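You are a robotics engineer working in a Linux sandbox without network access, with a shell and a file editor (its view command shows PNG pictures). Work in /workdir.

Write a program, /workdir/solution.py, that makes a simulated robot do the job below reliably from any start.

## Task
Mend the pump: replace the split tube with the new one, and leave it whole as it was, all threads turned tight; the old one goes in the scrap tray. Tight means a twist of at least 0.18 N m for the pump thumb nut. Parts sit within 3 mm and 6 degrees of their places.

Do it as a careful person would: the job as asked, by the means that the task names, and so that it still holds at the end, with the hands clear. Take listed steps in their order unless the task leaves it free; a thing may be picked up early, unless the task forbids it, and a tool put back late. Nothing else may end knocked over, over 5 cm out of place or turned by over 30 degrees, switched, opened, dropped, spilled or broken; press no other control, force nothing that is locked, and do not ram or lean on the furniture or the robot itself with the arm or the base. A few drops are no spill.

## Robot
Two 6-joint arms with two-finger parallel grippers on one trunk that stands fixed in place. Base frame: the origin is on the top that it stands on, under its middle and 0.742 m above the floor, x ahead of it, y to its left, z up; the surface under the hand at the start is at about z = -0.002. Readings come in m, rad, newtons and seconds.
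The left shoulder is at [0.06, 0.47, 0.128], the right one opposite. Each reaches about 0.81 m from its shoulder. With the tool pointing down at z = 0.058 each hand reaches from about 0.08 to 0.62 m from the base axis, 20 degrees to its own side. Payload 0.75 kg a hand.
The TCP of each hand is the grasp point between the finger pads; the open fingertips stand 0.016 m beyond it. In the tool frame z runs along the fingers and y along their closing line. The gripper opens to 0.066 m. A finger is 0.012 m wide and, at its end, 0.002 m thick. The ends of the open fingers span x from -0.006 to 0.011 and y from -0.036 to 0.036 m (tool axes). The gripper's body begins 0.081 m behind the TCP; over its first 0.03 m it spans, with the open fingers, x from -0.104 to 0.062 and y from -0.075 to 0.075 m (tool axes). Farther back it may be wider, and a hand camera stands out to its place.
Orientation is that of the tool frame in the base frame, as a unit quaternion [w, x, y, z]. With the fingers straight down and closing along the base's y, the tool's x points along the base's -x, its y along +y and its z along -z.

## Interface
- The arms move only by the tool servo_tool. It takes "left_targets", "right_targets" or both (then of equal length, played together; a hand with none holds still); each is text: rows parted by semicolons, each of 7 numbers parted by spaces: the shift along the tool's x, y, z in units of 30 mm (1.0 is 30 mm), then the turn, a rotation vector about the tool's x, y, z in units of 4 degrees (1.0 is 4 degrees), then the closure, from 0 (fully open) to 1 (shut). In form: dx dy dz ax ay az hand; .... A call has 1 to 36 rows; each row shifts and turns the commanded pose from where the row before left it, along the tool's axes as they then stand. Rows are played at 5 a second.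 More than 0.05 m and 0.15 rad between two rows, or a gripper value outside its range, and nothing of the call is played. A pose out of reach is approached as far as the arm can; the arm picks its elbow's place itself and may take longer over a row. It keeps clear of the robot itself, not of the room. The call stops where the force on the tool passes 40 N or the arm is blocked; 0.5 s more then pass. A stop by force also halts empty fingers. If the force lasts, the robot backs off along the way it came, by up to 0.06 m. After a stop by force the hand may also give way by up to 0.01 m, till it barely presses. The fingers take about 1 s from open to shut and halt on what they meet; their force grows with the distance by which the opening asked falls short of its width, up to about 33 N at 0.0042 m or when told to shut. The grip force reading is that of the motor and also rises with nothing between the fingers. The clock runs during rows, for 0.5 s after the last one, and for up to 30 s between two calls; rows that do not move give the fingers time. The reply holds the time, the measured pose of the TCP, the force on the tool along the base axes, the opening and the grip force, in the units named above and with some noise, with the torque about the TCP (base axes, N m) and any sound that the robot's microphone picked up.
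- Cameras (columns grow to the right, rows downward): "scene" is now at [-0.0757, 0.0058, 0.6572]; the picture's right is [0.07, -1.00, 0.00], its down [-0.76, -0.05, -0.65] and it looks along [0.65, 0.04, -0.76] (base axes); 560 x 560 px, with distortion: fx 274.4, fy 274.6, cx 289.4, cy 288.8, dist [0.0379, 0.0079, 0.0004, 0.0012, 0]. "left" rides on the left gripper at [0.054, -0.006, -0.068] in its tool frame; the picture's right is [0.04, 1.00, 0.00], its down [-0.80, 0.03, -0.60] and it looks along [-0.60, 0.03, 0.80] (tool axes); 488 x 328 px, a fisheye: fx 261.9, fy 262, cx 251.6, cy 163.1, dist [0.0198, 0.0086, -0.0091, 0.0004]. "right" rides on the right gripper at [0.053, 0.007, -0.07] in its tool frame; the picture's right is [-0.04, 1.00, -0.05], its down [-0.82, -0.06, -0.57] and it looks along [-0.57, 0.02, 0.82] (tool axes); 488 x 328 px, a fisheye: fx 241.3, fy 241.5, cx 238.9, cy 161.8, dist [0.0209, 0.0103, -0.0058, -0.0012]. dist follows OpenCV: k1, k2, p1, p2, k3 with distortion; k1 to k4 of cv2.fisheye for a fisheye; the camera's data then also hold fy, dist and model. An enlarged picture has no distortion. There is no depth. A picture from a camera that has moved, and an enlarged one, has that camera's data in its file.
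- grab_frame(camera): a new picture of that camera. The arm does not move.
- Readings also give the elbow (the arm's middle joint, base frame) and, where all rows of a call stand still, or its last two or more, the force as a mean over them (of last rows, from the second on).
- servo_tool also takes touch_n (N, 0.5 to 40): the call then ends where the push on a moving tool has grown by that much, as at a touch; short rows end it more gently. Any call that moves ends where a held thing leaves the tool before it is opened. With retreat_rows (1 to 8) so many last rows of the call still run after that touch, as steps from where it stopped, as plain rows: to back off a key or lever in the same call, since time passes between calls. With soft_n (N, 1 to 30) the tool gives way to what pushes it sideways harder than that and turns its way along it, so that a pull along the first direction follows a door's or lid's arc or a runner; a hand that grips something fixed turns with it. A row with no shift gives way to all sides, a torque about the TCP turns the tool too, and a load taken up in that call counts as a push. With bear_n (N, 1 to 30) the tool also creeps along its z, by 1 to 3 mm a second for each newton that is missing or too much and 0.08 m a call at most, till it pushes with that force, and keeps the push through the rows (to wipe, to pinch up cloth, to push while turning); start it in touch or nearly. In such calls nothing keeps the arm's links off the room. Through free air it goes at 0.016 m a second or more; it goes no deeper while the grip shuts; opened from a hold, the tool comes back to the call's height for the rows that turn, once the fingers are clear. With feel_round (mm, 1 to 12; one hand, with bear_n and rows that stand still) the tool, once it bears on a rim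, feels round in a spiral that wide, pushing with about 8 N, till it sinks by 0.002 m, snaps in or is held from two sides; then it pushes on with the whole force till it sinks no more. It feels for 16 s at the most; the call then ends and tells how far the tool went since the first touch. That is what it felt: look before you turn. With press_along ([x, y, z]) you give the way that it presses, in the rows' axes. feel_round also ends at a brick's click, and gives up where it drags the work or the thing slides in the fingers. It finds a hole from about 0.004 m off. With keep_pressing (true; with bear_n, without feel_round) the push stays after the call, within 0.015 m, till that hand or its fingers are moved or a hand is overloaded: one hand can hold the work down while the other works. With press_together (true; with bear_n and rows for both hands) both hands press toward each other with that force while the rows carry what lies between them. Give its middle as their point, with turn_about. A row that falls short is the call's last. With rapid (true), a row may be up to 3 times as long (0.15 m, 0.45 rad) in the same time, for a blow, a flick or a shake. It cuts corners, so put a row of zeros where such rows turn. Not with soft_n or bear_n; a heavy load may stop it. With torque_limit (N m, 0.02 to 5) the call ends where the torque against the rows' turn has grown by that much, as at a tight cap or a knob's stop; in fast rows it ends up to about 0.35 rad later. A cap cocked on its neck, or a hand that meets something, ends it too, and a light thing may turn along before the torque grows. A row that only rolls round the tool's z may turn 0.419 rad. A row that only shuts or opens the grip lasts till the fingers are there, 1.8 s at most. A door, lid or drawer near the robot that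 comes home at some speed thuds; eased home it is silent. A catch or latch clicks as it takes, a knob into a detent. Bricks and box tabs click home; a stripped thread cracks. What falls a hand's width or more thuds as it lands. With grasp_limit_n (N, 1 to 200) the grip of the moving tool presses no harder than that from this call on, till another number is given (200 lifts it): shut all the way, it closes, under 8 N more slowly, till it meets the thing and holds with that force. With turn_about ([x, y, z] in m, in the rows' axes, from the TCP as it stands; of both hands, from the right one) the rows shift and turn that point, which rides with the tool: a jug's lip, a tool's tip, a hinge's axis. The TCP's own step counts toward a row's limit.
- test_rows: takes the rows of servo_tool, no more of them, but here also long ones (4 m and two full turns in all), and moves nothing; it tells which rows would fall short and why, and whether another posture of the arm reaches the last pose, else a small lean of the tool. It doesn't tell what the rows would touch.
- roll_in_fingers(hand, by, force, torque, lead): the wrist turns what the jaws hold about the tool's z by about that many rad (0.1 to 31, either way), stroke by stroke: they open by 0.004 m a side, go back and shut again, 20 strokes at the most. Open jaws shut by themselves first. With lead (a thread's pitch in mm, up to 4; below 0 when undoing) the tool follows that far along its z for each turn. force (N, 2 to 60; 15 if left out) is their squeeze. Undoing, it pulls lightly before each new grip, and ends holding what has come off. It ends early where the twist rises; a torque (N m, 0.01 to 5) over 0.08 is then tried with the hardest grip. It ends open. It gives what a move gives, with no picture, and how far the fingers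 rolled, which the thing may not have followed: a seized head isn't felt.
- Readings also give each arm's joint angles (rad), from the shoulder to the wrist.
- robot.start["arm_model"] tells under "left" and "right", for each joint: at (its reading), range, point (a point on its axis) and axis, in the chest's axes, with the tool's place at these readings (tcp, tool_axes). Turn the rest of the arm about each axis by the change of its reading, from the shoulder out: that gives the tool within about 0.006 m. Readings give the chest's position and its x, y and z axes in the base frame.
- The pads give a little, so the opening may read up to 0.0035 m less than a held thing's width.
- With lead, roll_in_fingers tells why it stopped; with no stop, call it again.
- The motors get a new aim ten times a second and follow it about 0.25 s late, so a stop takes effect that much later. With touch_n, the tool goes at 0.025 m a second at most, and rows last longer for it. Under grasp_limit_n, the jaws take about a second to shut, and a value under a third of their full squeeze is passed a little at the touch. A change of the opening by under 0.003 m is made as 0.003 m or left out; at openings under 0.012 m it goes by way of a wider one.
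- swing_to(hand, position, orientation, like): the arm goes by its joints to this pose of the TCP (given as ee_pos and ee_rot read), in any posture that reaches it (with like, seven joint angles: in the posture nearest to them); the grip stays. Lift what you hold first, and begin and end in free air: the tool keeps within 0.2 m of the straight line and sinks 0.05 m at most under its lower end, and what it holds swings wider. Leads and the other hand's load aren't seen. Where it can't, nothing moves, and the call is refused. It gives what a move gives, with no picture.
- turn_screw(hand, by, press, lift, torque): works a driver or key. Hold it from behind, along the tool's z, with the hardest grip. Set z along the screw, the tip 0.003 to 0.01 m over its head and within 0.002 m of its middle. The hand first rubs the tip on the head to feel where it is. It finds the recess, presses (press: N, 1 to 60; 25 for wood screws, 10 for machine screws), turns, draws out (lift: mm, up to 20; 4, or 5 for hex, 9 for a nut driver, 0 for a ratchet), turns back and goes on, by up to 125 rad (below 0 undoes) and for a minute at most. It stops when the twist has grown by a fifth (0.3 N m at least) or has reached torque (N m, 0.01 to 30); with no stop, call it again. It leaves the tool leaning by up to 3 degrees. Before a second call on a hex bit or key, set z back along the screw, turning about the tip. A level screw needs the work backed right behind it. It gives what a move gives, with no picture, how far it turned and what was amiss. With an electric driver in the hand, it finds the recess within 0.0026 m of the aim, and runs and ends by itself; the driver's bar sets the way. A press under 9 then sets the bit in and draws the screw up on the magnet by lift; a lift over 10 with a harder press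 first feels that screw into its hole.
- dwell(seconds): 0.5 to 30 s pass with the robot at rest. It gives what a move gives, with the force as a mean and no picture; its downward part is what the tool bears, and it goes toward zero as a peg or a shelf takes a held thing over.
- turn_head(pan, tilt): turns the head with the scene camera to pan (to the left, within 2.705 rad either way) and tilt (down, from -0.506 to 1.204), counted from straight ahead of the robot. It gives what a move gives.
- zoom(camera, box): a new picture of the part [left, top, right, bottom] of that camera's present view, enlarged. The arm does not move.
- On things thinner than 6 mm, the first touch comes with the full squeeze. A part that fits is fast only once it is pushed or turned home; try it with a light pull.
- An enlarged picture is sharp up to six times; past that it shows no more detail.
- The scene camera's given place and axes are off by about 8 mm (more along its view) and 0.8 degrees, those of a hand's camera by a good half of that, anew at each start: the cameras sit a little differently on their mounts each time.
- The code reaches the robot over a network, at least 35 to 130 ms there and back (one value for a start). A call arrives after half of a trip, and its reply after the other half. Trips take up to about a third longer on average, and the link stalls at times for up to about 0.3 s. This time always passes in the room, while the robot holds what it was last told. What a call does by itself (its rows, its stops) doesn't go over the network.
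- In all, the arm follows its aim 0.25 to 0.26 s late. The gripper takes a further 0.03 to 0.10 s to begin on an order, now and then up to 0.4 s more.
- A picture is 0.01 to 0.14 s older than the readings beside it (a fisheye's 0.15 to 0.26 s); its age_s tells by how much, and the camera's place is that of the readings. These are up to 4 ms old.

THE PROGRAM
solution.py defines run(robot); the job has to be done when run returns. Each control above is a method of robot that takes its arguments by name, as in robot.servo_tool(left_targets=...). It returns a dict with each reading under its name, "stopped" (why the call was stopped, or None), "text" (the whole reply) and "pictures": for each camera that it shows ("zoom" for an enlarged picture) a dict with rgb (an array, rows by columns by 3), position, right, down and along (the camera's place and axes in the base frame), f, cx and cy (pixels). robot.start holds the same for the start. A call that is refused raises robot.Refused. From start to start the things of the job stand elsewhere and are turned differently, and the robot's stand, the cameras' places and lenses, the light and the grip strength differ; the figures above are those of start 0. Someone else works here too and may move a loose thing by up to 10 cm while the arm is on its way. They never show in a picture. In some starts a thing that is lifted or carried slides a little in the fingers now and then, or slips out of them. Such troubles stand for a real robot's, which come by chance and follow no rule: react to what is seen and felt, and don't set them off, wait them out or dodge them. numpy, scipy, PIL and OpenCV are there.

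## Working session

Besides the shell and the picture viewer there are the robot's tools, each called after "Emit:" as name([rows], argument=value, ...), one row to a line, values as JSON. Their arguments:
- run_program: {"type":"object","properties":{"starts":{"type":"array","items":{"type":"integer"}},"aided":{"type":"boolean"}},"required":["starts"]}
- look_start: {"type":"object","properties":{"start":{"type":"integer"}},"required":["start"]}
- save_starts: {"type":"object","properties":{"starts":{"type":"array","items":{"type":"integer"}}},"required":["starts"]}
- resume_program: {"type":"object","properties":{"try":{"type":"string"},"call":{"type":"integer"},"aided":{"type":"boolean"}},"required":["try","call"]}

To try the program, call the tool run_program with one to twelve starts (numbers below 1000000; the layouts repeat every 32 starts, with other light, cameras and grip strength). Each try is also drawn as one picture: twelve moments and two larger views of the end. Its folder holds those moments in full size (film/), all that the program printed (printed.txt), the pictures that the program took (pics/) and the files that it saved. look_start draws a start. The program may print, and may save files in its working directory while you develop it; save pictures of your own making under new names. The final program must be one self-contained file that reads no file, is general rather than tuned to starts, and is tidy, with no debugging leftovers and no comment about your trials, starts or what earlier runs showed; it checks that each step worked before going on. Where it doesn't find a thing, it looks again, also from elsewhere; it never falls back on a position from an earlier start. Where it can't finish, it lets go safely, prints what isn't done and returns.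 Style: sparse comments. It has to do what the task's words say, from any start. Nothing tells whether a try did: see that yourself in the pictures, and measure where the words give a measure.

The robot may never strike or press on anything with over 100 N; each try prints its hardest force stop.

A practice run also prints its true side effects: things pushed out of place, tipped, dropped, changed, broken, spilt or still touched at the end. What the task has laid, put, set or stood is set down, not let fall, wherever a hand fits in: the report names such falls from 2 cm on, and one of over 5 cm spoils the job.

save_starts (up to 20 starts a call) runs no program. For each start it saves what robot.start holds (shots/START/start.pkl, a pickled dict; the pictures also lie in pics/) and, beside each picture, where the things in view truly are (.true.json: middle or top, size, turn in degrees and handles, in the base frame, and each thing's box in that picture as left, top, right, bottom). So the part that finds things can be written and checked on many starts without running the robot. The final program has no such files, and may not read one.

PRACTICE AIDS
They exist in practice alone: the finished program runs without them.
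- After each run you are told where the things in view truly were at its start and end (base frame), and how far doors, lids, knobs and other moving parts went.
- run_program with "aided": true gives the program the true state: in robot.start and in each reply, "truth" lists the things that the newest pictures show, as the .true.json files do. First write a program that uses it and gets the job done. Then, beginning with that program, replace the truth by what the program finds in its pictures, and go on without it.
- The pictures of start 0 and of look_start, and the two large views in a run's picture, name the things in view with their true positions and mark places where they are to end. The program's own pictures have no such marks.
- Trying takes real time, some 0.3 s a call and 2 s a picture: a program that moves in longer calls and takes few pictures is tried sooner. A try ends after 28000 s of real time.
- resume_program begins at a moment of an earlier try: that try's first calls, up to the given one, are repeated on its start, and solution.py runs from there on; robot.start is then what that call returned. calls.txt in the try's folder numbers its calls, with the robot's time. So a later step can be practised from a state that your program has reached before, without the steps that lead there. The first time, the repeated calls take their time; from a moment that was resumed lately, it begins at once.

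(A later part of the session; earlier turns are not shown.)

```bash
cd /workdir && sed -n 420,850p solution.py
```

```text
    for m in (-1, 1):
        wedge = [(x, y, 16) for x in (-2.38, 7.63) for y in (-0.06, 1.52)]
        wedge += [(-25.39, 6.39, -48), (-25.39, 30.8, -48), (15.42, 3.97, -24), (15.42, 19.81, -24)]
        root = box((-17, 21), (6, 40), (-75, -22), 0, BLACK)[0]
        plan += [((np.array(points) + [0, gap / MM / 2, 0]) * [1, m, 1], 0, BLACK, dict(weight=weight))
                 for points, weight in ((wedge, 1), (root, 0))]
    return plan


# ---------------------------------------------------------------- arms

JOINTS = [0, 1, 3, 4, 5, 6]
FULL_GAP = 0.066
TIP = 0.016


class Link:
    """The robot, with its latest readings."""

    def __init__(self, robot):
        self.robot, self.last = robot, robot.start

    def __call__(self, name, **arguments):
        try:
            reply = getattr(self.robot, name)(**arguments)
        except self.robot.Refused as refusal:
            raise Trouble(f'{name} was refused: {refusal}')
        if 'left_ee_pos' in reply:
            self.last = reply
        return reply


class Chain:
    def __init__(self, model, chest):
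        self.at = np.array(model['at'])[JOINTS]
        self.point = np.array(model['point'])[JOINTS] + chest
        self.axis = unit(np.array(model['axis'])[JOINTS])
        axes = Rotation.from_matrix(np.array(model['tool_axes']).T).as_matrix()
        self.home = pose(axes, np.array(model['tcp']) + chest)
        self.shoulder, self.lengths = self.point[1], norm(np.diff(self.point[[1, 2, 4]], axis=0))
        self.wrist = apply(inv(self.home), self.point[4])
        self.sense = np.sign(self.axis[5] @ axes[:, 2])
        self.axis[5], self.point[5] = self.sense * axes[:, 2], self.home[:3, 3]

    def forward(self, q):
        T, axes, points = np.eye(4), [], []
        for axis, point, angle in zip(self.axis, self.point, q - self.at):
            axes.append(T[:3, :3] @ axis)
            points.append(apply(T, point))
            R = rotv(axis * angle)
            T = T @ pose(R, point - R @ point)
        T = T @ self.home
        return T, np.vstack([np.cross(axes, T[:3, 3] - np.array(points)).T, np.array(axes).T])

    def stretch(self, T):
        return norm(apply(T, self.wrist) - self.shoulder)

    def inverse(self, T, q=None):
        fresh = q is None
        if fresh:
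            now, then = (apply(P, self.wrist) - self.shoulder for P in (T, self.home))
            swing = wrap(np.arctan2(now[1], now[0]) - np.arctan2(then[1], then[0]))
            q = np.array([self.at[0] + swing * self.axis[0, 2], 0.3, 1.3, 0, 1.5, 0])
            F, J = self.forward(q)
            q[5] = wrap(yaw_of(T) - yaw_of(F)) * np.sign(J[5, 5])
        for _ in range(40):
            F, J = self.forward(q)
            error = miss(T, F)
            if np.abs(error).max() < 1e-6:
                break
            d = np.linalg.solve(J.T @ J + 1e-6 * np.eye(6), J.T @ error)
            q = q + d * min(1, 0.25 / max(np.abs(d).max(), 1e-9))
        return wrap(q) if fresh else q


class Arm:
    """One arm. Its poses are true ones: the readings corrected by what its camera has seen."""

    STRETCH = 0.597
    SAG = 0.008
    # A fading shake of the wrist, which frees its joints from their friction.
    DITHER = np.outer([1, -0.8, 0.6, -0.4, 0.2, 0], [0, 0, 0, 0.02, 0.02, 0.02])

    def __init__(self, link, side):
        start = link.last
        self.link, self.side, self.sign = link, side, 1 if side == 'left' else -1
        self.chain = Chain(start['arm_model'][side], np.array(start['chest position']))
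        self.lens = start['pictures'][side]
        self.told_mount = inv(self.read()) @ camera_pose(self.lens)
        self.mount = self.told_mount
        self.offsets, self.base, self.fix = np.zeros(6), np.zeros(6), np.zeros(6)
        self.aim = self.joints()
        self.closure = 0.0

    def reading(self, name):
        return self.link.last[f'{self.side}_{name}']

    def read(self):
        w, x, y, z = self.reading('ee_rot')
        return pose(Rotation.from_quat([x, y, z, w]).as_matrix(), self.reading('ee_pos'))

    def gap(self):
        return self.reading('finger_gap')

    def torque(self):
        """The twist against a forward roll of the hand."""
        return -self.read()[:3, 2] @ self.reading('torque')

    def joints(self):
        q = np.array(self.reading('joint angles'))[JOINTS]
        T, J = self.chain.forward(q)
        w = np.array([100, 100, 100, 1, 1, 1])
        return q + np.linalg.solve(J.T @ (w[:, None] * J) + np.eye(6), J.T @ (w * miss(self.read(), T)))

    def pose(self, q=None):
        q = self.joints() if q is None else q
        return nudged(self.chain.forward(q + self.offsets)[0], self.base + self.fix)

    def camera(self):
        return self.pose() @ self.mount

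    def solve(self, T, near=None):
        T = nudged(T, -self.base - self.fix)
        over = max(0.0, self.chain.stretch(T) - self.STRETCH)
        T[:3, 3] -= over * unit(apply(T, self.chain.wrist) - self.chain.shoulder) * [1.1, 1.1, 0]
        if near is not None:
            return self.chain.inverse(T, near + self.offsets) - self.offsets
        return wrap(self.chain.inverse(T) - self.offsets)

    def facing(self, p, turn=0.0):
        """Fingers down at a point, with the wrist turned that far from its middle."""
        d = np.asarray(p) - self.chain.shoulder
        return pose(rz(np.arctan2(d[1], d[0]) - turn) @ DOWN, p)

    def turned(self):
        return self.chain.sense * (self.joints() + self.offsets)[5]

    def posture(self, tools):
        """The stretch of the arm, and the turn and the bend of the wrist, for an array of tool poses."""
        d = tools[..., :3, :3] @ self.chain.wrist + tools[..., :3, 3] - self.chain.shoulder
        stretch, (upper, fore) = norm(d), self.chain.lengths
        fold = np.arccos(np.clip((stretch ** 2 + fore ** 2 - upper ** 2) / (2 * stretch * fore), -1, 1))
        slope = (np.arcsin(d[..., 2] / stretch) - fold)[..., None]
        forearm = np.cos(slope) * unit(d * [1, 1, 0]) + np.sin(slope) * [0, 0, 1]
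        x, y, z = np.einsum('...ij,...i->j...', tools[..., :3, :3], forearm)
        return stretch, np.arctan2(y, -x), np.arctan2(np.hypot(x, y), z)

    def send(self, aims, **options):
        """Play joint aims as rows of tool steps; tells whether a limit of torque ended them."""
        steps, q = [], self.aim
        for aim in aims:
            d = untwist(inv(self.chain.forward(q)[0]) @ self.chain.forward(aim)[0])
            angle = max(norm(d[3:]), abs(aim[5] - q[5]))
            count = int(max(norm(d[:3]) / 0.045, angle / (0.14 if (aim - q)[:5].any() else 0.41))) + 1
            steps += [q + (aim - q) * (k + 1) / count for k in range(count)]
            q = aim
        for first in range(0, len(steps), 36):
            rows, T = [], self.chain.forward(self.aim)[0]
            for aim in steps[first:first + 36]:
                N = self.chain.forward(aim)[0]
                row = np.r_[untwist(inv(T) @ N) / np.repeat([0.03, 4 * DEG], 3), self.closure]
                rows.append(' '.join(f'{v:.5f}' for v in row))
                T = N
            reply = self.link('servo_tool', **{f'{self.side}_targets': ';'.join(rows)}, **options)
            self.aim = aim
            if reply['stopped'] or 'out of reach' in reply['text']:
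                self.aim = self.joints()
                if 'torque grew' in str(reply['stopped']):
                    return True
                raise Trouble(f"the {self.side} arm stopped: {reply['stopped'] or 'out of reach'}")
        return False

    def go(self, *goals, step=0.035, rest=1, dither=False):
        """Straight lines through the goals."""
        q, T, aims = self.aim, self.pose(self.aim), []
        for goal in goals:
            begin, end = q, self.solve(goal)
            roll = abs(end[5] - q[5])
            angle = max(norm(miss(goal, T)[3:]), roll + abs(end[0] - q[0]) * (roll > 1.5))
            count = int(max(norm(goal[:3, 3] - T[:3, 3]) / step, angle / 0.13)) + 1
            for t in np.arange(1, count + 1) / count:
                blend = begin + t * (end - begin)
                q = self.solve(pose(self.pose(blend)[:3, :3], (T + t * (goal - T))[:3, 3]), blend)
                aims.append(q)
            T = goal
        self.send(aims + (list(q + self.DITHER) if dither else [q] * rest))

    def trim(self, error, point, gain):
        """The change of aim that moves a point of the tool by the error, sparing the joints that stick most."""
        T, J = self.chain.forward(self.joints() + self.offsets)
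        J[:3] += np.cross(J[3:].T, T[:3, :3] @ point).T
        free, w, dq = [1, 3, 4, 5], 1 / spread(0.1, 0.3, 1.2, 0.3), np.zeros(6)
        dq[free] = np.linalg.lstsq(w[:, None] * J[:, free], w * error, rcond=None)[0]
        if norm((error - J @ dq)[3:]) > 2.5 * DEG:
            dq = np.linalg.solve(J, error)
        return gain * dq

    def settle(self, goal, allowed, point=(0, 0, TIP), tries=5):
        """Bring a point of the tool to its place; tells whether it was there already."""
        at = shift(*point)
        for attempt in range(tries):
            error = miss(goal @ at, self.pose() @ at)
            e = np.abs(error / allowed)
            if max(norm(e[:2]), e[2], norm(e[3:5]), e[5]) < 1:
                return attempt == 0
            aim = self.aim.copy()
            if error[2] > allowed[2]:
                aim[1] = min(aim[1], self.joints()[1] - self.SAG)
            elif self.lag() > 0.009:
                error[2] = 0
            self.send(aim + self.trim(error, point, 0.7 if norm(error[:3]) > 2 * MM else 0.4) + self.DITHER)
        return False

    def close_in(self, goal, allowed):
        """Settle for a grip, and go on with it if the hand hangs too low."""
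        self.settle(goal, allowed, tries=3)
        if self.height() < goal[2, 3] - 2 * MM:
            self.settle(goal, allowed, tries=4)

    def relax(self):
        self.send([self.joints()])

    def height(self):
        return self.pose()[2, 3]

    def lag(self):
        """How far the command lies below the hand."""
        return self.height() - self.pose(self.aim)[2, 3]

    def rise(self, height, step=0.008):
        self.go(shift(z=height) @ self.pose(self.aim), step=step, rest=0)

    def dip(self, depth):
        """Go down by the shoulder alone, so that no other joint slips sideways."""
        self.send([self.aim - np.eye(6)[1] * depth / self.chain.forward(self.aim)[1][2, 1]])

    def bear(self, lead):
        """Set how far the shoulder's command lies below it: about a newton for each mm beyond its friction."""
        lever = -self.chain.forward(self.aim)[1][2, 1]
        self.dip(lead - lever * (self.aim - self.joints())[1])

    def lower(self, depth, step=0.003, straight=True):
        """Go down by that much; tells False if the hand comes to bear on something first."""
        goal, free_lag = self.height() - depth, max(self.lag(), 0.007)
        while self.height() > goal:
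            if self.lag() > free_lag + 1.2 * step:
                return False
            before = self.height()
            if straight:
                self.rise(-step)
            else:
                self.dip(step)
            if before - self.height() > 0.7 * step:
                free_lag = min(self.lag(), 0.015)
        return True

    def wiggle(self, size, drift=0):
        """Swelling and fading circles of the wrist, while the aim drifts."""
        t = np.linspace(0, 1, 22)[:, None]
        a = 7 * np.pi * t
        circles = np.c_[0 * a, 0 * a, 0 * a, np.cos(a), np.sin(a), np.sin(1.6 * a)]
        self.send(self.aim + np.minimum(3 * t, 1) * drift + size * np.sin(np.pi * t) * circles)

    def roll(self, angle, step=0.4, **options):
        count = int(abs(angle) / step) + 1
        angles = self.chain.sense * angle * np.arange(1, count + 1) / count
        return self.send(self.aim + np.outer(angles, np.eye(6)[5]), **options)

    def rolled(self):
        return self.chain.sense * self.aim[5]

    def roll_to(self, angle, step=0.4, **options):
        return angle != self.rolled() and self.roll(angle - self.rolled(), step, **options)

    def grip(self, gap, **options):
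        self.closure = float(np.clip(1 - gap / FULL_GAP, 0, 1))
        self.send([self.aim] * 3, **options)
        return self.gap()


# ---------------------------------------------------------------- what is where

class Part:
    """A thing with a shape. Its holder is an arm, the pump, the tray or nothing."""

    period, scaled, good = 2 * np.pi, True, 0.52

    def __init__(self, name, plan, holder=None, seat=(0, 0, 0)):
        self.name, self.plan, self.holder, self.seat_mm = name, plan, holder, np.array(seat)
        self.local, self.expected, self.askew = None, np.eye(4), False

    def resize(self, scale):
        self.mm = scale * MM if self.scaled else MM
        self.shape, self.seat = build(self.plan, self.mm / MM), shift(*self.seat_mm * self.mm)
        self.corners = np.vstack([solid.v for solid in self.shape if solid.weight])
        self.middle = (self.corners.min(0) + self.corners.max(0)) / 2
        self.radius = norm((self.corners - self.middle)[:, :2]).max()

    def pose(self):
        return self.holder.pose() @ self.local if self.holder else self.local

    def put(self, holder, T=None):
        T = self.pose() if T is None else T
        self.holder, self.local, self.askew = holder, inv(holder.pose()) @ T if holder else T, False

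    def forget(self):
        if self.local is not None:
            self.expected, self.holder, self.local = self.pose() @ shift(*self.middle), None, None

    def standing(self, spot, yaw):
        return pose(rz(yaw), spot) @ shift(*-self.middle[:2])

    def ways_to_stand(self, spot):
        turns = np.arange(0, self.period - 0.01, 10 * DEG) - self.period / 2
        return [self.standing(spot, yaw_of(self.expected) + turn) for turn in turns]


class Pump(Part):
    good = 0.42


class Tray(Part):
    period, scaled = np.pi, False


class Piece(Part):
    """A part that is handled. In mm: where it is gripped, its width there, the lift that frees it."""

    turns, leans = np.arange(0, 360, 30), (0, -5, 5, -10, 10, -15, 15, -20, 20)
    lead_in = lean_on = (0, 0)
    tilts, perches = (0, 15, 30), (23.5,)

    def grasps(self):
        axes = [rz(turn * DEG) @ DOWN @ rotv([0, lean * DEG, 0]) for turn in self.turns for lean in self.leans]
        return [pose(R, np.array(self.grip) * self.mm) @ shift(z=4 * MM - TIP) for R in axes]

    def opening(self):
        return self.width * self.mm + 0.018

    def ways_to_fall(self, spot):
        turns = [turn for turn in np.arange(-4, 5) * 10 * DEG if abs(turn) < self.period / 2]
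        tilts = [rotv(tilt * rz(way)[0]) for tilt in np.array(self.tilts) * DEG
                 for way in np.linspace(0, 2 * np.pi, 1 + int(23 * np.sin(tilt)), endpoint=False)]
        poses = [pose(tilt @ rz(yaw_of(self.expected) + turn)) @ shift(*-self.middle) for tilt in tilts for turn in turns]
        return [shift(*spot) @ shift(z=-apply(T, self.corners)[:, 2].min()) @ T for T in poses]


class Nut(Piece):
    period, leans, tilts = np.pi / 6, (0, -20, 20, -65, 65, -90, 90, -143, 143), (0, 30, 60, 90, 150, 180)
    grip, width, free, home = (0, 0, 8), 26, 15.5, 8.5


class Cover(Piece):
    period = np.pi
    grip, width, free, home = (0, 0, 11.5), 22, 20, 1.5


class Tube(Piece):
    turns, lead_in, lean_on, good = (0, 180), (0, -1), (0, 2), 0.46
    tilts, perches = (0, 15, 30, 45), (-22, 5, 22)
    grip, width, free, home = (0, -52.7, 24.3), 6, 19.3, 1.8


class Head:
    def __init__(self, link):
        self.side, self.lens = 'scene', link.last['pictures']['scene']
        self.place, self.fix = camera_pose(self.lens), np.zeros(6)
        self.mount = np.eye(4)

    def pose(self):
        return nudged(self.place, self.fix)

    def camera(self):
        return self.pose()


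class Sight:
    """The result of one fit, which counts once it is accepted."""

    def __init__(self, eye, fix, places, score, scores):
        self.eye, self.fix, self.places, self.score, self.scores = eye, fix, places, score, scores

    def accept(self):
        self.eye.fix = self.fix
        for part, local in self.places.items():
            part.local = local


class World:
    TILE = 0.14
    SWAY = spread(1.5, 1.5, 0.4, 0.4)

    def __init__(self, robot):
        self.link = Link(robot)
        self.head, self.left, self.right = Head(self.link), Arm(self.link, 'left'), Arm(self.link, 'right')
        self.arms = [self.left, self.right]
        self.pump = Pump('pump', pump_plan() + board_plan())
        self.cover = Cover('cover', cover_plan(), self.pump, (0, 0, 18.6))
        self.nuts = [Nut(name, nut_plan(), self.pump, (x, 0, 23))
                     for name, x in (('left nut', -STUD), ('right nut', STUD))]
        self.old = Tube('split tube', tube_plan(TAN, BROWN), self.pump)
        self.new = Tube('new tube', tube_plan(WHITE, CREAM))
        self.tray = Tray('scrap tray', tray_plan())
        self.parts = [self.pump, self.tray, self.cover, *self.nuts, self.old, self.new]
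        self.resize(1.03)

    def resize(self, scale):
        self.scale, self.leaflet = scale, build(leaflet_plan(), scale)
        for part in self.parts:
            part.resize(scale)
            if part.holder is self.pump:
                part.local = pose(None if part.local is None else part.local[:3, :3], part.seat[:3, 3])

    def known(self):
        lost = [part for part in self.parts if part.local is None]
        return [part for part in self.parts if part not in lost and part.holder not in lost]

    def held_by(self, holder):
        return [part for part in self.parts if part.holder is holder]

    def from_seat(self, part):
        return inv(self.pump.pose() @ part.seat) @ part.pose()

    def height(self, part):
        return self.from_seat(part)[2, 3]

    def inset(self, part, solid, point):
        """How far a point lies inside the outline of a slab of that part."""
        P = apply(inv(part.pose()), point)[..., :2]
        return np.minimum(P - solid.v.min(0)[:2], solid.v.max(0)[:2] - P).min(-1)
```

```bash
cd /workdir && sed -n 850,1250p solution.py
```

```text
    def ground(self, xy):
        """The point there on the tray's floor, the board or the table."""
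        point, board = np.r_[xy[:2], 0], self.pump.shape[-1]
        for part, slab in ((self.tray, self.tray.shape[0]), (self.pump, board)):
            if part.local is not None and self.inset(part, slab, point) > 0:
                return point + [0, 0, part.pose()[2, 3] + slab.v[:, 2].max() + slab.r]
        table = board.v[:, 2].min() - board.r
        return point + [0, 0, -table if self.pump.local is None else self.pump.pose()[2, 3] + table]

    def room(self, points, without):
        """At least how far each point is from the head's post, the leaflet and the other parts."""
        room = norm(points[..., :2]) - 0.045
        things = [(part.pose(), part.shape) for part in self.known() if part is not without]
        for T, shape in things + [(self.pump.pose(), self.leaflet)]:
            P = apply(inv(T), points)
            for solid in shape:
                near = norm(P - solid.centre) - solid.reach < room
                if solid.weight and near.any():
                    room[near] = np.minimum(room[near], (P[near] @ solid.n.T + solid.d).max(1))
        return room

    def zoom(self, eye, points, margin=0.05):
        """An enlarged picture that shows these points as far as the camera does."""
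        P = apply(inv(eye.camera()), points)
        xy = np.clip(P[:, :2] / np.maximum(P[:, 2:], 0.01), [-1.1, -0.7], [1.1, 0.7])
        low, high = xy.min(0) - margin, xy.max(0) + margin
        mid, half = (low + high) / 2, np.clip((high - low) / 2, 0.05, 0.8)
        c = lens_pixels(eye.lens, mid + half * np.array([[-1, -1], [-1, 1], [1, -1], [1, 1]]))
        height, width = eye.lens['rgb'].shape[:2]
        frame = np.clip([c[:2, 0].max(), c[::2, 1].max(), c[2:, 0].min(), c[1::2, 1].min()], 0, [width, height] * 2)
        return View(self.link('zoom', camera=eye.side, box=[int(round(v)) for v in frame])['pictures']['zoom'])

    def picture(self, eye, parts, margin=0.05):
        return self.zoom(eye, np.vstack([apply(part.pose(), part.corners) for part in parts]), margin)

    def measure(self, eye, view, loose, sway=None, also=(), **search):
        """Fit the loose parts (each with its spread) and the camera (with its sway) to a picture."""
        parts = self.known()
        shapes = [part.shape for part in parts] + [build(fingers_plan(arm.gap())) for arm in self.arms]
        rest = {other: other.pose() for other in self.arms}
        bare = nudged(eye.pose(), -eye.fix)
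        fix, sway = (eye.fix, np.zeros(6)) if sway is None else (np.zeros(6), sway)
        sigma = np.array([sway, *loose.values()])

        def locals_of(x):
            moves = (x.reshape(-1, 6) * sigma)[1:]
            pivots = [shift(*(inv(p.local)[:3, 3] if p.holder in self.arms else p.middle)) for p in loose]
            return {part: part.local @ at @ twist(d) @ inv(at) for part, d, at in zip(loose, moves, pivots)}

        def place(x):
            moved, frames = locals_of(x), {**rest, None: np.eye(4), eye: nudged(bare, fix + x[:6] * sway)}
            for part in parts:
                frames[part] = frames[part.holder] @ moved.get(part, part.local)
            to_camera = inv(frames[eye] @ eye.mount)
            return [to_camera @ frames[thing] for thing in parts + self.arms]

        wanted = {part: parts.index(part) for part in (*loose, *also)}
        try:
            x, edges = fit(view, shapes, place, list(wanted.values()), sigma.size, **search)
        except Trouble:
            return Sight(eye, eye.fix, {}, 0, dict.fromkeys(loose, 0))
        scores = {part: edges.score([wanted[part]] + [wanted[p] for p in also if p.holder is part]) for part in loose}
        strain = 0.02 * max(np.abs(x[:6]).max() - 3, 0)
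        sight = Sight(eye, fix + x[:6] * sway, locals_of(x), edges.score() - strain, scores)
        return sight

    def refind(self, eye, view, part, doubt, least=0):
        """Fit one part, and what sits on it, from farther off; gives the score, or zero if the fit is not adopted."""
        first, sights = part.local, []
        round_part, sway = isinstance(part, Nut), spread(0, 8 if eye is self.head else 2, 0, 0)
        for turn in (0, part.period / 2) if round_part else (0,):
            part.local = first @ pose(rz(turn))
            sights.append(self.measure(eye, view, {part: doubt}, sway, self.held_by(part), search=70,
                                       turns=(0,) if round_part else np.arange(-3, 4) * 3 * DEG,
                                       growths=(0.94, 1, 1.06)))
        part.local = first
        best = max(sights, key=lambda sight: sight.score)
        if best.score <= (least or part.good):
            return 0
        best.accept()
        return best.score

    def look_at(self, eye, part, doubt):
        """Measure a part by itself; tells whether it was seen."""
        distance = norm(apply(part.pose(), part.middle) - eye.camera()[:3, 3])
        view = self.picture(eye, [part], 0.025 / distance)
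        sight = self.measure(eye, view, {part: doubt}, self.SWAY)
        if sight.score < 0.7 and self.refind(eye, view, part, 2 * doubt, max(sight.score, part.good)):
            return True
        if sight.score > part.good:
            sight.accept()
        return sight.score > part.good

    def look_at_pump(self, arm, part, doubt):
        """Measure a part against the pump in one picture; tells whether both were seen."""
        others = [other for other in self.held_by(self.pump) if other is not part]
        view = self.picture(arm, [self.pump, part, *others])
        for again in (False, True):
            loose = {self.pump: spread(0.8, 0, 0, 0.5), part: doubt}
            sight = max((self.measure(arm, view, loose, self.SWAY, others, steady=steady) for steady in (6, 0)),
                        key=lambda sight: sight.score + sight.scores[part])
            poor = [thing for thing in (self.pump, part) if sight.scores[thing] < thing.good + 0.04 - 0.14 * again]
            if not poor:
                sight.accept()
                return True
            for thing in () if again else poor:
                self.refind(arm, view, thing, spread(6, 0, 0, 3) if thing is self.pump else 3 * doubt)
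        return False

    def guesses(self, eye, part, spot, ways, within):
        """For each way the part may lie around a spot, its best score in a picture and its pose there; best first."""
        group, eye.fix, found = [part] + self.held_by(part), np.zeros(6), []
        square = np.array([[-1, -1, 0], [-1, 1, 0], [1, -1, 0], [1, 1, 0]])
        view, camera = self.zoom(eye, spot + square * (within + part.radius), 0.7 * within), eye.camera()
        others = [other for other in self.known() if other not in group]
        shapes = [member.shape for member in group]
        for other in others:
            shapes.append([solid for solid in other.shape if apply(other.pose(), solid.v)[:, 2].max() < spot[2] + MM])
            if type(other) is type(part):
                view.blank(apply(inv(camera) @ other.pose(), other.corners))
        reach = 1.2 * within * view.f / apply(inv(camera), spot)[2]
        for T in ways(spot):
            part.put(None, T)
            poses = [inv(camera) @ thing.pose() for thing in group + others]
            edges = Edges(view, shapes, poses, range(len(group)), 6)
            score, moved = edges.slide(poses, reach)
            a, b = (camera[:3, :3] @ view.rays(uv.mean(0)) for uv in (edges.project(poses)[0], moved))
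            drop = max(apply(T, part.middle)[2], spot[2]) - camera[2, 3]
            found.append((score, shift(*drop * (b / b[2] - a / a[2])) @ T))
        return sorted(found, key=lambda guess: -guess[0])

    def search(self, eye, part, spot, least=0, askew=False):
        """Look for a part around a spot, and adopt a pose that scores over `least`; gives its score or zero."""
        best, tried, size = (0, part.local, part.askew), [], part.radius / MM
        ways, doubt = part.ways_to_stand, spread(15, 0, 0, 8)
        if askew:
            ways, doubt = part.ways_to_fall, spread(size / 8, size / 8, 10, 8)
        try:
            guesses = self.guesses(eye, part, spot, ways, self.TILE / 2)
            if askew and isinstance(part, Nut):
                guesses = self.guesses(eye, part, np.r_[apply(guesses[0][1], part.middle)[:2], spot[2]], ways, 0.018)
        except Trouble:
            guesses = []
        for score, T in guesses:
            if score < max(0.15, 0.7 * guesses[0][0]) or len(tried) >= (6 if askew else 1 if best[0] > 0.8 else 3):
                break
            if any(norm(miss(T, other) / spread(30, 30, 25, 35)) < 1 for other in tried):
                continue
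            tried.append(T)
            part.local, middle = None, apply(T, part.middle)
            sightline = middle + np.outer(np.arange(30), unit(eye.camera()[:3, 3] - middle)) * 4 * MM
            if part is self.pump or self.room(sightline, part).min() > 0:
                part.local = T if askew else part.standing(self.ground(middle), yaw_of(T))
                # A nut on its head also passes for one that stands, but not the other way round.
                bonus = 0.12 * (tilt_of(T) > 165 * DEG)
                score = self.refind(eye, self.picture(eye, [part]), part, doubt, max(best[0], least) - bonus)
                if score:
                    best = score + bonus, part.local, askew
        score, part.local, part.askew = best
        return score

    def tiles(self, near):
        spots = [np.array([x, y]) * self.TILE + [0.11, 0] for x in range(4) for y in range(-3, 4)]
        return [near] + sorted(spots, key=lambda spot: norm(spot - near))

    def calibrate_mount(self, arm):
        """Find the hand camera's true place from the open fingers in its picture."""
        tips = [(x, y, z) for x in (-0.02, 0.015) for y in (-0.04, 0.04) for z in (-0.01, 0.025)]
        view = self.zoom(arm, apply(arm.pose(), tips))
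        sigma = spread(2.5, 5, 0.25, 0.25)
        x, edges = fit(view, [build(fingers_plan(arm.gap()))], lambda x: [inv(arm.told_mount @ twist(x * sigma))],
                       [0], 6, search=40, growths=(0.88, 0.94, 1, 1.06, 1.12))
        if edges.score() > 0.6:
            arm.mount = arm.told_mount @ twist(x * sigma)
        return edges.score() > 0.6

    def calibrate(self, sights):
        """Joint offsets, the pump's place and the parts' size from several views of the pump."""
        first, sigma = self.pump.local, np.r_[np.array([1, 0.7, 0.7, 3, 2, 4]) * DEG, [2 * MM] * 3]
        errors = {self.left: slice(5, 14), self.right: slice(14, 23), self.head: slice(23, 29)}

        def adopt(x):
            self.pump.local = nudged(first, np.r_[x[:3], 0, 0, x[3]] * spread(30, 6, 0, 6))
            self.head.place = camera_pose(self.head.lens) @ twist(x[errors[self.head]] * spread(5, 9, 0.5, 0.5))
            for arm in self.arms:
                arm.offsets, arm.base[:3] = np.split(x[errors[arm]] * sigma, [6])
            return 1.03 + 0.04 * x[4]

        def residuals(x):
            scale, out = adopt(x), [x]
            for eye, q, T in sights:
                seen = self.pump.local @ pose(T[:3, :3], T[:3, 3] * scale)
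                if eye is self.head:
                    pump = self.head.place @ inv(seen) @ self.pump.local
                    out.append(miss(pump, self.pump.local) / spread(1.5, 1.5, 0.5, 0.2))
                else:
                    out.append(miss(seen @ inv(eye.mount), eye.pose(q)) / spread(0.6, 0.6, 0.3, 0.2))
            return np.concatenate(out)

        for eye in errors:
            eye.fix = np.zeros(6)
        solution = least_squares(residuals, np.zeros(29), loss='soft_l1', max_nfev=30, ftol=1e-4)
        self.resize(adopt(solution.x))


# ---------------------------------------------------------------- taking and placing

class Handling(World):
    def __init__(self, robot):
        super().__init__(robot)
        self.out = list(self.arms)

    def clear(self, but=None):
        """Park the hands, out of each other's way and out of the head's view."""
        for arm in [arm for arm in self.out if arm is not but]:
            self.cross(arm, arm.facing([0.27, arm.sign * 0.34, 0.22]))
            self.out.remove(arm)

    def cross(self, arm, goal, **options):
        """Go to the goal over the top of the pump."""
        top = 0.11 if self.pump.local is None else self.pump.pose()[2, 3] + self.pump.corners[:, 2].max()
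        points = np.vstack([(0, 0, TIP)] + [apply(part.local, part.corners) for part in self.held_by(arm)])
        ends = [(T, top + 0.022 - apply(T, points)[:, 2].min()) for T in (arm.pose(), goal)]
        arm.go(*[shift(z=lift) @ T for T, lift in ends if lift > 0], goal, **options)

    def travel(self, arm, goal):
        self.clear(but=arm)
        self.out = [arm]
        self.cross(arm, goal, rest=2)

    def hover(self, xy):
        """Bring a hand's camera over a spot; gives that arm, if one gets there."""
        for arm in sorted(self.arms, key=lambda arm: norm(arm.chain.shoulder[:2] - xy)):
            post = arm.facing([*xy, 0.17]) @ shift(0.06)
            if 0.28 < arm.posture(post)[0] < 0.58 and norm(post[:2, 3]) > 0.16 and post[0, 3] < 0.38:
                self.travel(arm, post)
                return arm
        return None

    def search_around(self, eye, part, xy, score=0):
        """Search a spot for a part that stands there or has fallen there; gives the best score so far."""
        score = self.search(eye, part, self.ground(xy), max(score, part.good)) or score
        if isinstance(part, Nut) or isinstance(part, Piece) and score < 0.8:
            top = self.pump.pose()[:3, 3]
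            perches = [np.r_[xy, top[2] + perch * part.mm] for perch in part.perches if norm(xy - top[:2]) < 0.13]
            for spot in [self.ground(xy)] + perches:
                score = self.search(eye, part, spot, max(score + 0.04, 0.42), askew=True) or score
        return score

    def look_closer(self, part):
        xy = apply(part.pose(), part.middle)[:2]
        arm = self.hover(xy)
        if arm:
            score = self.refind(arm, self.picture(arm, [part], 0.15), part, spread(12, 12, 5, 5), 0.4)
            part.askew = True
            if score < 0.75:
                self.search_around(arm, part, xy, score)

    def find(self, part):
        """Search with the head's camera, first where the part was last, then with those of the hands."""
        self.clear()
        part.forget()
        tiles = self.tiles(part.expected[:2, 3])
        score = self.search_around(self.head, part, tiles[0])
        for tile in tiles[1:]:
            if score < part.good:
                score = self.search(self.head, part, self.ground(tile)) or score
        if score:
            if part.askew or isinstance(part, Piece) and score < 0.8:
                self.look_closer(part)
            return
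        for k, tile in enumerate(tiles):
            arm = self.hover(tile)
            if arm and (self.search_around(arm, part, tile) if k < 7 else self.search(arm, part, self.ground(tile))):
                return
        raise Trouble(f'the {part.name} was not found')

    def at_pump(self, part):
        return norm((inv(self.pump.pose()) @ part.pose())[:2, 3] - part.seat[:2, 3]) < 0.025

    def sees(self, arm, part):
        """Measure a part with a hand's camera."""
        held = part.holder is arm
        if held and not self.holds(arm, part):
            raise Trouble(f'the {part.name} slipped out')
        if part.holder is self.pump:
            doubt = spread(0.4, 1, 0.3, 0.5)
        elif held:
            doubt = spread(0.8, 0.8, 1.2, 1.2)
        else:
            doubt = spread(5, 5, 3, 3) if part.askew else spread(5, 0.2, 0.2, 2.5)
        if isinstance(part, Nut):
            doubt[5] = 8 * DEG
        return (self.look_at_pump if self.at_pump(part) else self.look_at)(arm, part, doubt)

    def see(self, arm, part):
        if not self.sees(arm, part):
            raise Trouble(f'the {part.name} is not where it was')

    def holds(self, arm, part):
        return -0.004 < arm.gap() - part.width * part.mm < 0.003

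    def pinch(self, arm, part, force=None):
        """Grip hard, or with a set force and jaws that stop short, so that they cannot shoot the part out."""
        arm.grip(part.width * part.mm - 0.006 if force else 0, grasp_limit_n=force or 200)
        if not self.holds(arm, part):
            raise Trouble(f'the grip missed the {part.name}')

    def efforts(self, part, places, grasps):
        """How awkward each grasp is, by place, arm and grasp; infinite where it cannot be had."""
        tools, result = np.array(places)[:, None] @ np.array(grasps), []
        lean = np.arccos(np.clip(-tools[..., 2, 2], -1, 1))
        hand, board = hand_points(part.opening()), self.ground(self.pump.pose()[:3, 3])[2]
        upper = hand[:, 2] < -0.01
        for arm in self.arms:
            stretch, turn, bend = arm.posture(shift(z=0.035) @ tools)
            ok = (stretch > 0.22) & (stretch < 0.592) & (np.abs(turn) < 2.8) & (bend > 0.3) & (bend < 2.1) & (lean < 0.87)
            points = (tools[ok][:, :3, :3] @ hand.T + tools[ok][:, :3, 3:]).transpose(0, 2, 1)
            room = self.room(points, part)
            room[:, upper] = np.minimum(room - 4 * MM, points[..., 2] - board)[:, upper]
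            cost = np.where(ok, 3 * (stretch / 0.59) ** 20 + (turn / 2) ** 2 + lean / 0.15, np.inf)
            cost[ok] += np.where(room < -MM, np.inf, np.maximum(1 - room / 0.012, 0) ** 2).sum(1)
            result.append(cost)
        return np.stack(result, 1)

    def free_places(self, part):
        """Poses in which the part can stand clear of everything, and what it costs that they are far or cramped."""
        grid = np.mgrid[0.02:0.42:0.015, -0.285:0.29:0.015].reshape(2, -1).T
        turns = (0,) if isinstance(part, Cover) else np.arange(8) * np.pi / 4
        places = np.array([part.standing(spot, yaw_of(self.pump.pose()) + turn)
                           for spot in map(self.ground, grid[norm(grid) > 0.18]) for turn in turns])
        low, high = part.corners.min(0), part.corners.max(0)
        footprint = np.mgrid[low[0]:high[0]:5j, low[1]:high[1]:5j, 0.006:1:1j].reshape(3, -1).T
        points = np.array([apply(T, footprint) for T in places])
        inset = self.inset(self.pump, self.pump.shape[-1], points)
        ok = (inset > 0.01).all(1) | (inset < -0.015).all(1)
        ok &= (apply(inv(self.pump.pose()), points)[..., 1] < 0.09).all(1) & (np.abs(points[..., 1]) < 0.31).all(1)
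        places, room = places[ok], self.room(points[ok], part).min(1)
        costs = norm(places[:, :3, 3] - part.pose()[:3, 3]) / 0.05 + np.maximum(0.027 - room, 0) / MM
        best = [k for k in np.argsort(costs) if room[k] > 0.015][:80 * len(turns)]
        if not best:
            raise Trouble(f'there is no room for the {part.name}')
        return places[best], costs[best]

    def fetch(self, part, places, costs=0, upright=False):
        """Get the part into a hand that can take it to one of the places; gives that place's index."""
        costs = np.reshape(costs, (-1, 1, 1))
        if part.holder in self.arms:
            total = (costs + self.efforts(part, places, [inv(part.local)]))[:, self.arms.index(part.holder), 0]
            if np.isfinite(total.min()):
                return total.argmin()
            raise Trouble(f'the {part.name} cannot get there in this grasp')
        grasps = part.grasps()
        first, last = self.efforts(part, [part.pose()], grasps), costs + self.efforts(part, places, grasps)
        last[..., [upright and grasp[2, 2] > -0.999 for grasp in grasps]] = np.inf
        if not np.isfinite(first + last).any():
            stops, detours = self.free_places(part)
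            between = self.efforts(part, stops, grasps)
            onward = (between + last.min(0)).min((1, 2)) + detours
            if not np.isfinite((first + between).min((1, 2)) + onward).any():
                raise Trouble(f'the {part.name} is out of reach')
            self.set_down(part, stops[self.fetch(part, stops, onward)])
            return self.fetch(part, places, costs, upright)
        place, side, grasp = np.unravel_index((first + last).argmin(), last.shape)
        self.take(self.arms[side], part, grasps[grasp])
        self.lift(part)
        return place

    def take(self, arm, part, grasp):
        way = (part.pose() @ grasp)[:3, 2] if part.askew else DOWN[2]

        def back(height):
            return shift(*height * way / way[2])

        arm.closure = 1 - part.opening() / FULL_GAP
        self.travel(arm, back(0.04) @ part.pose() @ grasp)
        self.see(arm, part)
        goal = part.pose() @ grasp
        arm.go(back(arm.height() - goal[2, 3]) @ goal, back(0.017) @ goal, step=0.008, dither=True)
        self.see(arm, part)
        goal = part.pose() @ grasp
        arm.settle(back(arm.height() - goal[2, 3]) @ goal, spread(2.5, 5, 3, 3), tries=3)
        arm.go(back(goal[2, 3] - arm.height()) @ arm.pose(arm.aim), step=0.008, dither=True)
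        if arm.height() > goal[2, 3] + 0.009:
            raise Trouble(f'the hand does not get down to the {part.name}')
        arm.close_in(goal, spread(1.2, 1.5, 3, 2))
        self.pinch(arm, part)
        part.put(arm)

    def lift(self, part):
        arm, seated = part.holder, self.at_pump(part)
        arm.bear(-0.011)
        for _ in range(3):
            arm.rise(max((part.free + 8) * part.mm - self.height(part), 0.01) if seated else 0.02, step=0.005)
            self.see(arm, part)
            if not seated or self.height(part) > (part.free + 1) * part.mm:
                return
            arm.wiggle(0.02)
            if self.height(part) < part.free * part.mm / 2:
                break
```

```bash
cd /workdir && sed -n 1250,1625p solution.py
```

```text
                break
        raise Trouble(f'the {part.name} does not come off')

    def release(self, part, holder=None):
        arm = part.holder
        arm.bear(-0.003)
        part.put(holder)
        arm.grip(part.opening())
        arm.bear(-0.012)
        arm.rise(0.025)

    def set_down(self, part, place):
        arm = part.holder
        self.travel(arm, shift(z=0.03) @ place @ inv(part.local))
        self.touch_down(part, place, 0.006 if self.sees(arm, part) else 0.025)

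    def touch_down(self, part, place, margin=0.006):
        arm = part.holder
        arm.go(shift(z=margin) @ place @ inv(part.local), step=0.01)
        if arm.lower(margin + 0.025):
            raise Trouble(f'the {part.name} found nothing to stand on')
        self.release(part)
        if tilt_of(place) > 0.1 or not self.sees(arm, part):
            self.find(part)

    def put_aside(self, part):
        places, costs = self.free_places(part)
        self.set_down(part, places[self.fetch(part, places, costs)])

    def stand_up(self, nut):
        """Set a toppled nut down at a slant, so that it tips from its head to its rim, or from there to its collar."""
        for _ in range(4):
            tilt = tilt_of(nut.pose()) / DEG
            if tilt < 45:
                return
            slant = pose(rotv([0, (106 if tilt > 135 else 49) * DEG, 0]))
            slant[2, 3] = -apply(slant, nut.corners)[:, 2].min()
            places, costs = self.free_places(nut)
            places = [place @ slant @ pose(rz(turn * DEG)) for place in places[::3] for turn in nut.turns]
            self.set_down(nut, places[self.fetch(nut, places, np.repeat(costs[::3], len(nut.turns)))])
        raise Trouble(f'the {nut.name} does not stand up')

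    def over_seat(self, part, height, offset):
        """The tool's pose that holds the part over its seat, and the point of the part that matters."""
        turn = np.round(yaw_of(self.from_seat(part)) / part.period) * part.period
        goal = self.pump.pose() @ part.seat @ pose(rz(turn), (*offset, height)) @ inv(part.local)
        return goal, apply(part.local, np.r_[part.grip[:2], 0] * part.mm)

    def align(self, part, height, offset):
        arm = part.holder
        allowed = spread(0.5, 2, 1.5, 15 if isinstance(part, Nut) else 0.35)
        for attempt in range(4):
            self.see(arm, part)
            goal, point = self.over_seat(part, height, offset)
            if not attempt:
                arm.go(shift(z=0.01) @ goal, shift(z=-2 * MM) @ goal, step=0.005, dither=True)
            elif arm.settle(goal, allowed, point):
                break

    def feel_in(self, part, offset):
        """Lower the part, and where it catches work it toward its seat; tells whether it got home."""
        arm, mm = part.holder, part.mm
        for _ in range(5):
            if arm.lower(self.height(part) - (part.free - 4) * mm, 0.002, straight=False):
                arm.lower(self.height(part) + 0.005)
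            self.see(arm, part)
            height = self.height(part)
            if height < part.home * mm:
                return True
            inside = height < (part.free - 4) * mm
            goal, point = self.over_seat(part, height, np.array(part.lean_on) * mm if inside else offset)
            arm.bear(0.002)
            arm.wiggle(0.015, arm.trim(miss(goal @ shift(*point), arm.pose() @ shift(*point)), point, 0.7))
        return False

    def insert(self, part):
        arm, mm = part.holder, part.mm
        for attempt in range(6):
            offset = np.array(part.lead_in) * mm + 0.45 * MM * np.sqrt(attempt) * rz(2.4 * attempt)[:2, 0]
            self.align(part, (part.free + 3.5) * mm, offset)
            if self.feel_in(part, offset):
                return
            arm.bear(-0.013)
            arm.rise((part.free + 20) * mm - self.height(part))
        raise Trouble(f'the {part.name} does not go into its place')

    def install(self, part):
        turns = np.arange(12) * part.period if isinstance(part, Nut) else (0,)
        places = [self.pump.pose() @ part.seat @ pose(rz(turn)) for turn in turns]
        place = places[self.fetch(part, places, upright=isinstance(part, Nut))]
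        self.travel(part.holder, shift(z=(part.free + 18) * part.mm) @ place @ inv(part.local))
        self.insert(part)


# ---------------------------------------------------------------- the job

class Repair(Handling):
    STROKE = 2.85
    TIGHT = 0.225
    WRIST_FRICTION = 0.11

    def survey(self):
        """Find the pump, and learn from it how the arms and cameras truly stand."""
        self.pump.expected = shift(0.26)
        self.find(self.pump)
        sights = []

        def sight(eye, sway, **search):
            nuts = {nut: spread(0.1, 0.7, 0, 8) for nut in self.nuts}
            seen = self.measure(eye, self.picture(eye, [self.pump]), nuts, sway, [self.pump, self.cover, self.old],
                                search=100, growths=(0.88, 0.94, 1, 1.06, 1.12), **search)
            if seen.score > self.pump.good:
                seen.accept()
                T = inv(self.pump.pose()) @ eye.camera()
                sights.append((eye, None if eye is self.head else eye.joints(), pose(T[:3, :3], T[:3, 3] / self.scale)))
                self.calibrate(sights)
            return seen.score > self.pump.good

        sight(self.head, spread(5, 9, 0.5, 0.5))
        for arm in self.arms:
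            mounted = self.calibrate_mount(arm)
            posts = [(0, 55, 130, 0), (0.8, 20, 95, 20), (-0.8, 20, 95, 20), (0, 130, 90, 0)]
            for _ in range(2):
                for post in posts.copy():
                    turn, back, up, out = post
                    over = apply(arm.facing(self.pump.pose()[:3, 3]), np.array([out, 0, -up]) * MM)
                    self.travel(arm, arm.facing(over, turn) @ shift(back * MM))
                    mounted = mounted or self.calibrate_mount(arm)
                    if sight(arm, spread(8, 8, 4, 5), turns=np.arange(-3, 4) * 3 * DEG):
                        posts.remove(post)
            if len(posts) > 1:
                raise Trouble(f'the {arm.side} camera does not make out the pump')
        for part, x in ((self.new, -0.17), (self.tray, 0.23)):
            part.expected = self.pump.pose() @ shift(x)
            self.find(part)

    def on_nut(self, arm, nut, turn):
        """The tool's pose for turning a nut on its stud, with the fingertips clear of the cover."""
        height = 4.5 * MM + 0.75 * max(self.height(nut), 0)
        return arm.facing(apply(self.pump.pose() @ nut.seat, (0, 0, height + TIP)), turn)

    def nearer(self, part):
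        return min(self.arms, key=lambda arm: norm(arm.chain.shoulder - part.pose()[:3, 3]))

    def grip_nut(self, nut):
        arm = self.nearer(nut)
        self.take(arm, nut, inv(nut.pose()) @ self.on_nut(arm, nut, 0))
        return arm

    def regrip(self, arm, nut, turn, force=None):
        """Take hold anew with the wrist at that turn; a hard grip goes deeper, and to the middle of the pads."""
        def goal():
            return self.on_nut(arm, nut, arm.turned()) @ (shift() if force else shift(-MM, 0, MM))

        def too_low(by):
            return arm.height() < self.on_nut(arm, nut, 0)[2, 3] - by * MM

        def centre():
            arm.close_in(goal(), spread(1, 1.2, 3, 30))

        arm.grip(nut.width * nut.mm + 0.008)
        self.see(arm, nut)
        if too_low(2.2):
            centre()
        caught = too_low(3.2) or arm.roll_to(turn, torque_limit=0.1)
        if not caught:
            centre()
        if caught or too_low(3.2):
            raise Trouble('the fingers do not get clear of the cover')
        self.pinch(arm, nut, force)

    def comes_free(self, arm, nut):
        """Try a nut with a light pull."""
        rest, hand = self.height(nut), arm.height()
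        nut.put(arm)
        for pull in (0.011, 0.014, 0.017, 0.02):
            if arm.height() < hand + 0.006:
                arm.bear(-pull)
        self.see(arm, nut)
        if self.height(nut) > rest + 1.5 * MM:
            return True
        arm.lower(arm.height() - hand, straight=False)
        nut.put(self.pump)
        self.see(arm, nut)
        return False

    def loosen(self, arm, nut):
        """Begin slowly, as a jerk throws a tight nut out of the jaws."""
        for _ in range(3):
            arm.roll(-0.45, 0.025)
            if arm.torque() > -0.22:
                return
            self.regrip(arm, nut, 0)

    def unscrew(self, nut):
        arm = self.grip_nut(nut)
        nut.put(self.pump)
        self.loosen(arm, nut)
        for _ in range(16):
            before = self.height(nut)
            arm.roll_to(-self.STROKE, grasp_limit_n=12)
            self.see(arm, nut)
            height = self.height(nut)
            if (height > 7.5 * MM or 4 * MM < height < before + 0.35 * MM) and self.comes_free(arm, nut):
                self.pinch(arm, nut)
                return self.lift(nut)
            self.regrip(arm, nut, self.STROKE, 12)
        raise Trouble(f'the {nut.name} does not come off')

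    def tighten(self, arm, nut):
        """Turn in short strokes from fresh grips till the nut bears the full twist twice; tells whether it does."""
        borne = 0
        for attempt in range(6):
            self.regrip(arm, nut, arm.rolled() if attempt else -0.5)
            stopped = arm.roll(0.28, 0.012, torque_limit=self.TIGHT - 0.006 * attempt)
            arm.roll(0.04, 0.02)
            borne += arm.torque() > self.TIGHT + self.WRIST_FRICTION + (-0.03 if stopped else 0.05)
            if borne == 2:
                return True
        return False

    def screw_down(self, arm, nut):
        def high():
            return self.height(nut) > 3.2 * MM

        for _ in range(18):
            starting = self.height(nut) > 4.5 * MM
            if starting:
                arm.bear(0.004)
            pace = 0.4 if high() else 0.08 if self.height(nut) > 1.4 * MM else 0.03
            stiff = arm.roll_to(self.STROKE, pace, torque_limit=0.07) or arm.torque() > 0.3
            if stiff and high():
                arm.roll_to(-self.STROKE, 0.2)
            elif stiff and self.tighten(arm, nut):
                return
            if starting:
                arm.bear(-0.003)
            self.regrip(arm, nut, -self.STROKE, 25)
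            if not high():
                self.pinch(arm, nut)
        raise Trouble(f'the {nut.name} does not get tight')

    def take_off(self, part):
        if isinstance(part, Nut) and part.holder is self.pump:
            self.unscrew(part)
        self.put_aside(part)

    def in_tray(self, part):
        return (self.inset(self.tray, self.tray.shape[0], apply(part.pose(), part.corners)) > 0).all()

    def scrap(self, tube):
        def places():
            return [tube.standing(self.ground(self.tray.pose()[:3, 3]), yaw_of(self.tray.pose()) + turn)
                    for turn in np.arange(4) * np.pi / 2]

        if self.in_tray(tube) and np.isinf(self.efforts(tube, [tube.pose()], tube.grasps())).all():
            return tube.put(self.tray)
        choice = self.fetch(tube, places())
        arm = tube.holder
        self.travel(arm, shift(z=0.05) @ places()[choice] @ inv(tube.local))
        self.see(arm, tube)
        self.see(arm, self.tray)
        arm.go(shift(z=0.035) @ places()[choice] @ inv(tube.local))
        self.touch_down(tube, places()[choice])
        if not self.in_tray(tube):
            raise Trouble(f'the {tube.name} missed the tray')
        tube.put(self.tray)

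    def check_scrap(self, tube):
        self.clear()
        if not self.look_at(self.head, tube, spread(4, 0, 0, 3)):
            self.find(self.tray)
            self.find(tube)
        if not self.in_tray(tube):
            self.scrap(tube)

    def leave_seated(self, part):
        arm = part.holder
        self.release(part, self.pump)
        self.see(arm, part)
        T = self.from_seat(part)
        if norm(T[:3, 3]) > 2.7 * MM or tilt_of(T) > 4 * DEG:
            raise Trouble(f'the {part.name} does not sit right')

    def put_in(self, part):
        self.install(part)
        self.leave_seated(part)

    def put_on_nut(self, nut):
        if nut.holder is self.pump:
            arm = self.grip_nut(nut)
        else:
            self.install(nut)
            arm = nut.holder
            arm.relax()
        nut.put(self.pump)
        self.screw_down(arm, nut)
        nut.put(arm)
        self.leave_seated(nut)

    def let_go(self):
        """Free the hands: what they carry is set down, what is at its seat stays there."""
        for arm in self.out:
            for part in self.held_by(arm):
                if not self.holds(arm, part):
                    part.put(None)
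                elif self.at_pump(part) and self.height(part) < (part.free - 3) * part.mm:
                    self.release(part, self.pump)
                else:
                    self.put_aside(part)
            arm.grip(max(arm.gap() + 0.01, 0.02))
        self.clear()

    def on_seat(self, part):
        """Look whether a part is on its seat."""
        last = part.pose()
        turn = np.round(yaw_of(self.from_seat(part)) / part.period) * part.period
        height = np.clip(self.height(part), 0, part.home * part.mm - 2 * MM)
        part.put(self.pump, self.pump.pose() @ part.seat @ pose(rz(turn), (0, 0, height)))
        arm = self.nearer(part)
        self.travel(arm, arm.facing(apply(part.pose(), (0, 0, 0.08))) @ shift(0.03))
        try:
            self.see(arm, part)
            if norm(self.from_seat(part)[:2, 3]) < 2.5 * MM and self.height(part) < (part.free - 3) * part.mm:
                return True
        except Trouble:
            pass
        part.put(None, last)
        return False

    def take_stock(self, handled):
        """Find out anew where everything is."""
        pump, self.head.fix = self.pump, np.zeros(6)
        if pump.local is None or not self.refind(self.head, self.picture(self.head, [pump]), pump, spread(10, 0, 0, 4)):
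            self.find(pump)
        if handled.local is None or not (self.at_pump(handled) and self.on_seat(handled)):
            handled.forget()
        self.clear()
        for part in self.held_by(None)[1:]:
            if part.local is not None and not self.look_at(self.head, part, spread(4, 0, 0, 3)):
                part.forget()
        for part in self.parts:
            if part.local is None:
                self.find(part)
        for nut in self.nuts:
            self.stand_up(nut)

    def persist(self, step, *part):
        """Do a step, starting it anew after a setback; tells whether it got done."""
        for attempt in range(6 if part else 2):
            try:
                if attempt and part:
                    self.let_go()
                    self.take_stock(*part)
                step(*part)
                return True
            except Exception as trouble:
                print(f'Setback: {trouble}.')
        return False

    def steps(self):
        return [*[(self.take_off, part, 'taken off') for part in (*self.nuts, self.cover)],
                (self.scrap, self.old, 'laid in the scrap tray'),
                *[(self.put_in, part, 'fitted') for part in (self.new, self.cover)],
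                *[(self.put_on_nut, nut, 'screwed on tight') for nut in self.nuts],
                (self.check_scrap, self.old, 'seen in the scrap tray at the end')]


def run(robot):
    repair = Repair(robot)
    going = repair.persist(repair.survey)
    for step, part, state in repair.steps():
        going = going and repair.persist(step, part)
        print(f'The {part.name} is {state}.' if going else f'Not done: the {part.name} is not {state}.')
    if not repair.persist(repair.let_go):
        print('Not done: the hands are not clear.')
```

```bash
cd /workdir && ls runs/036_start24 runs/036_start24/film; ls runs/036_start24/pics | wc -l; head -5 runs/036_start24/calls.txt | cut -c1-300
```

```text
runs/036_start24:
calls.txt
film
film.png
pics
printed.txt
solution.py

runs/036_start24/film:
00_0s.png
01_40s.png
02_83s.png
03_121s.png
04_181s.png
05_259s.png
06_366s.png
07_511s.png
08_701s.png
09_828s.png
10_971s.png
11_1140s.png
266
1 3.0 s servo_tool
2 5.2 s servo_tool
3 5.2 s zoom
4 6.0 s zoom
5 6.3 s zoom
```

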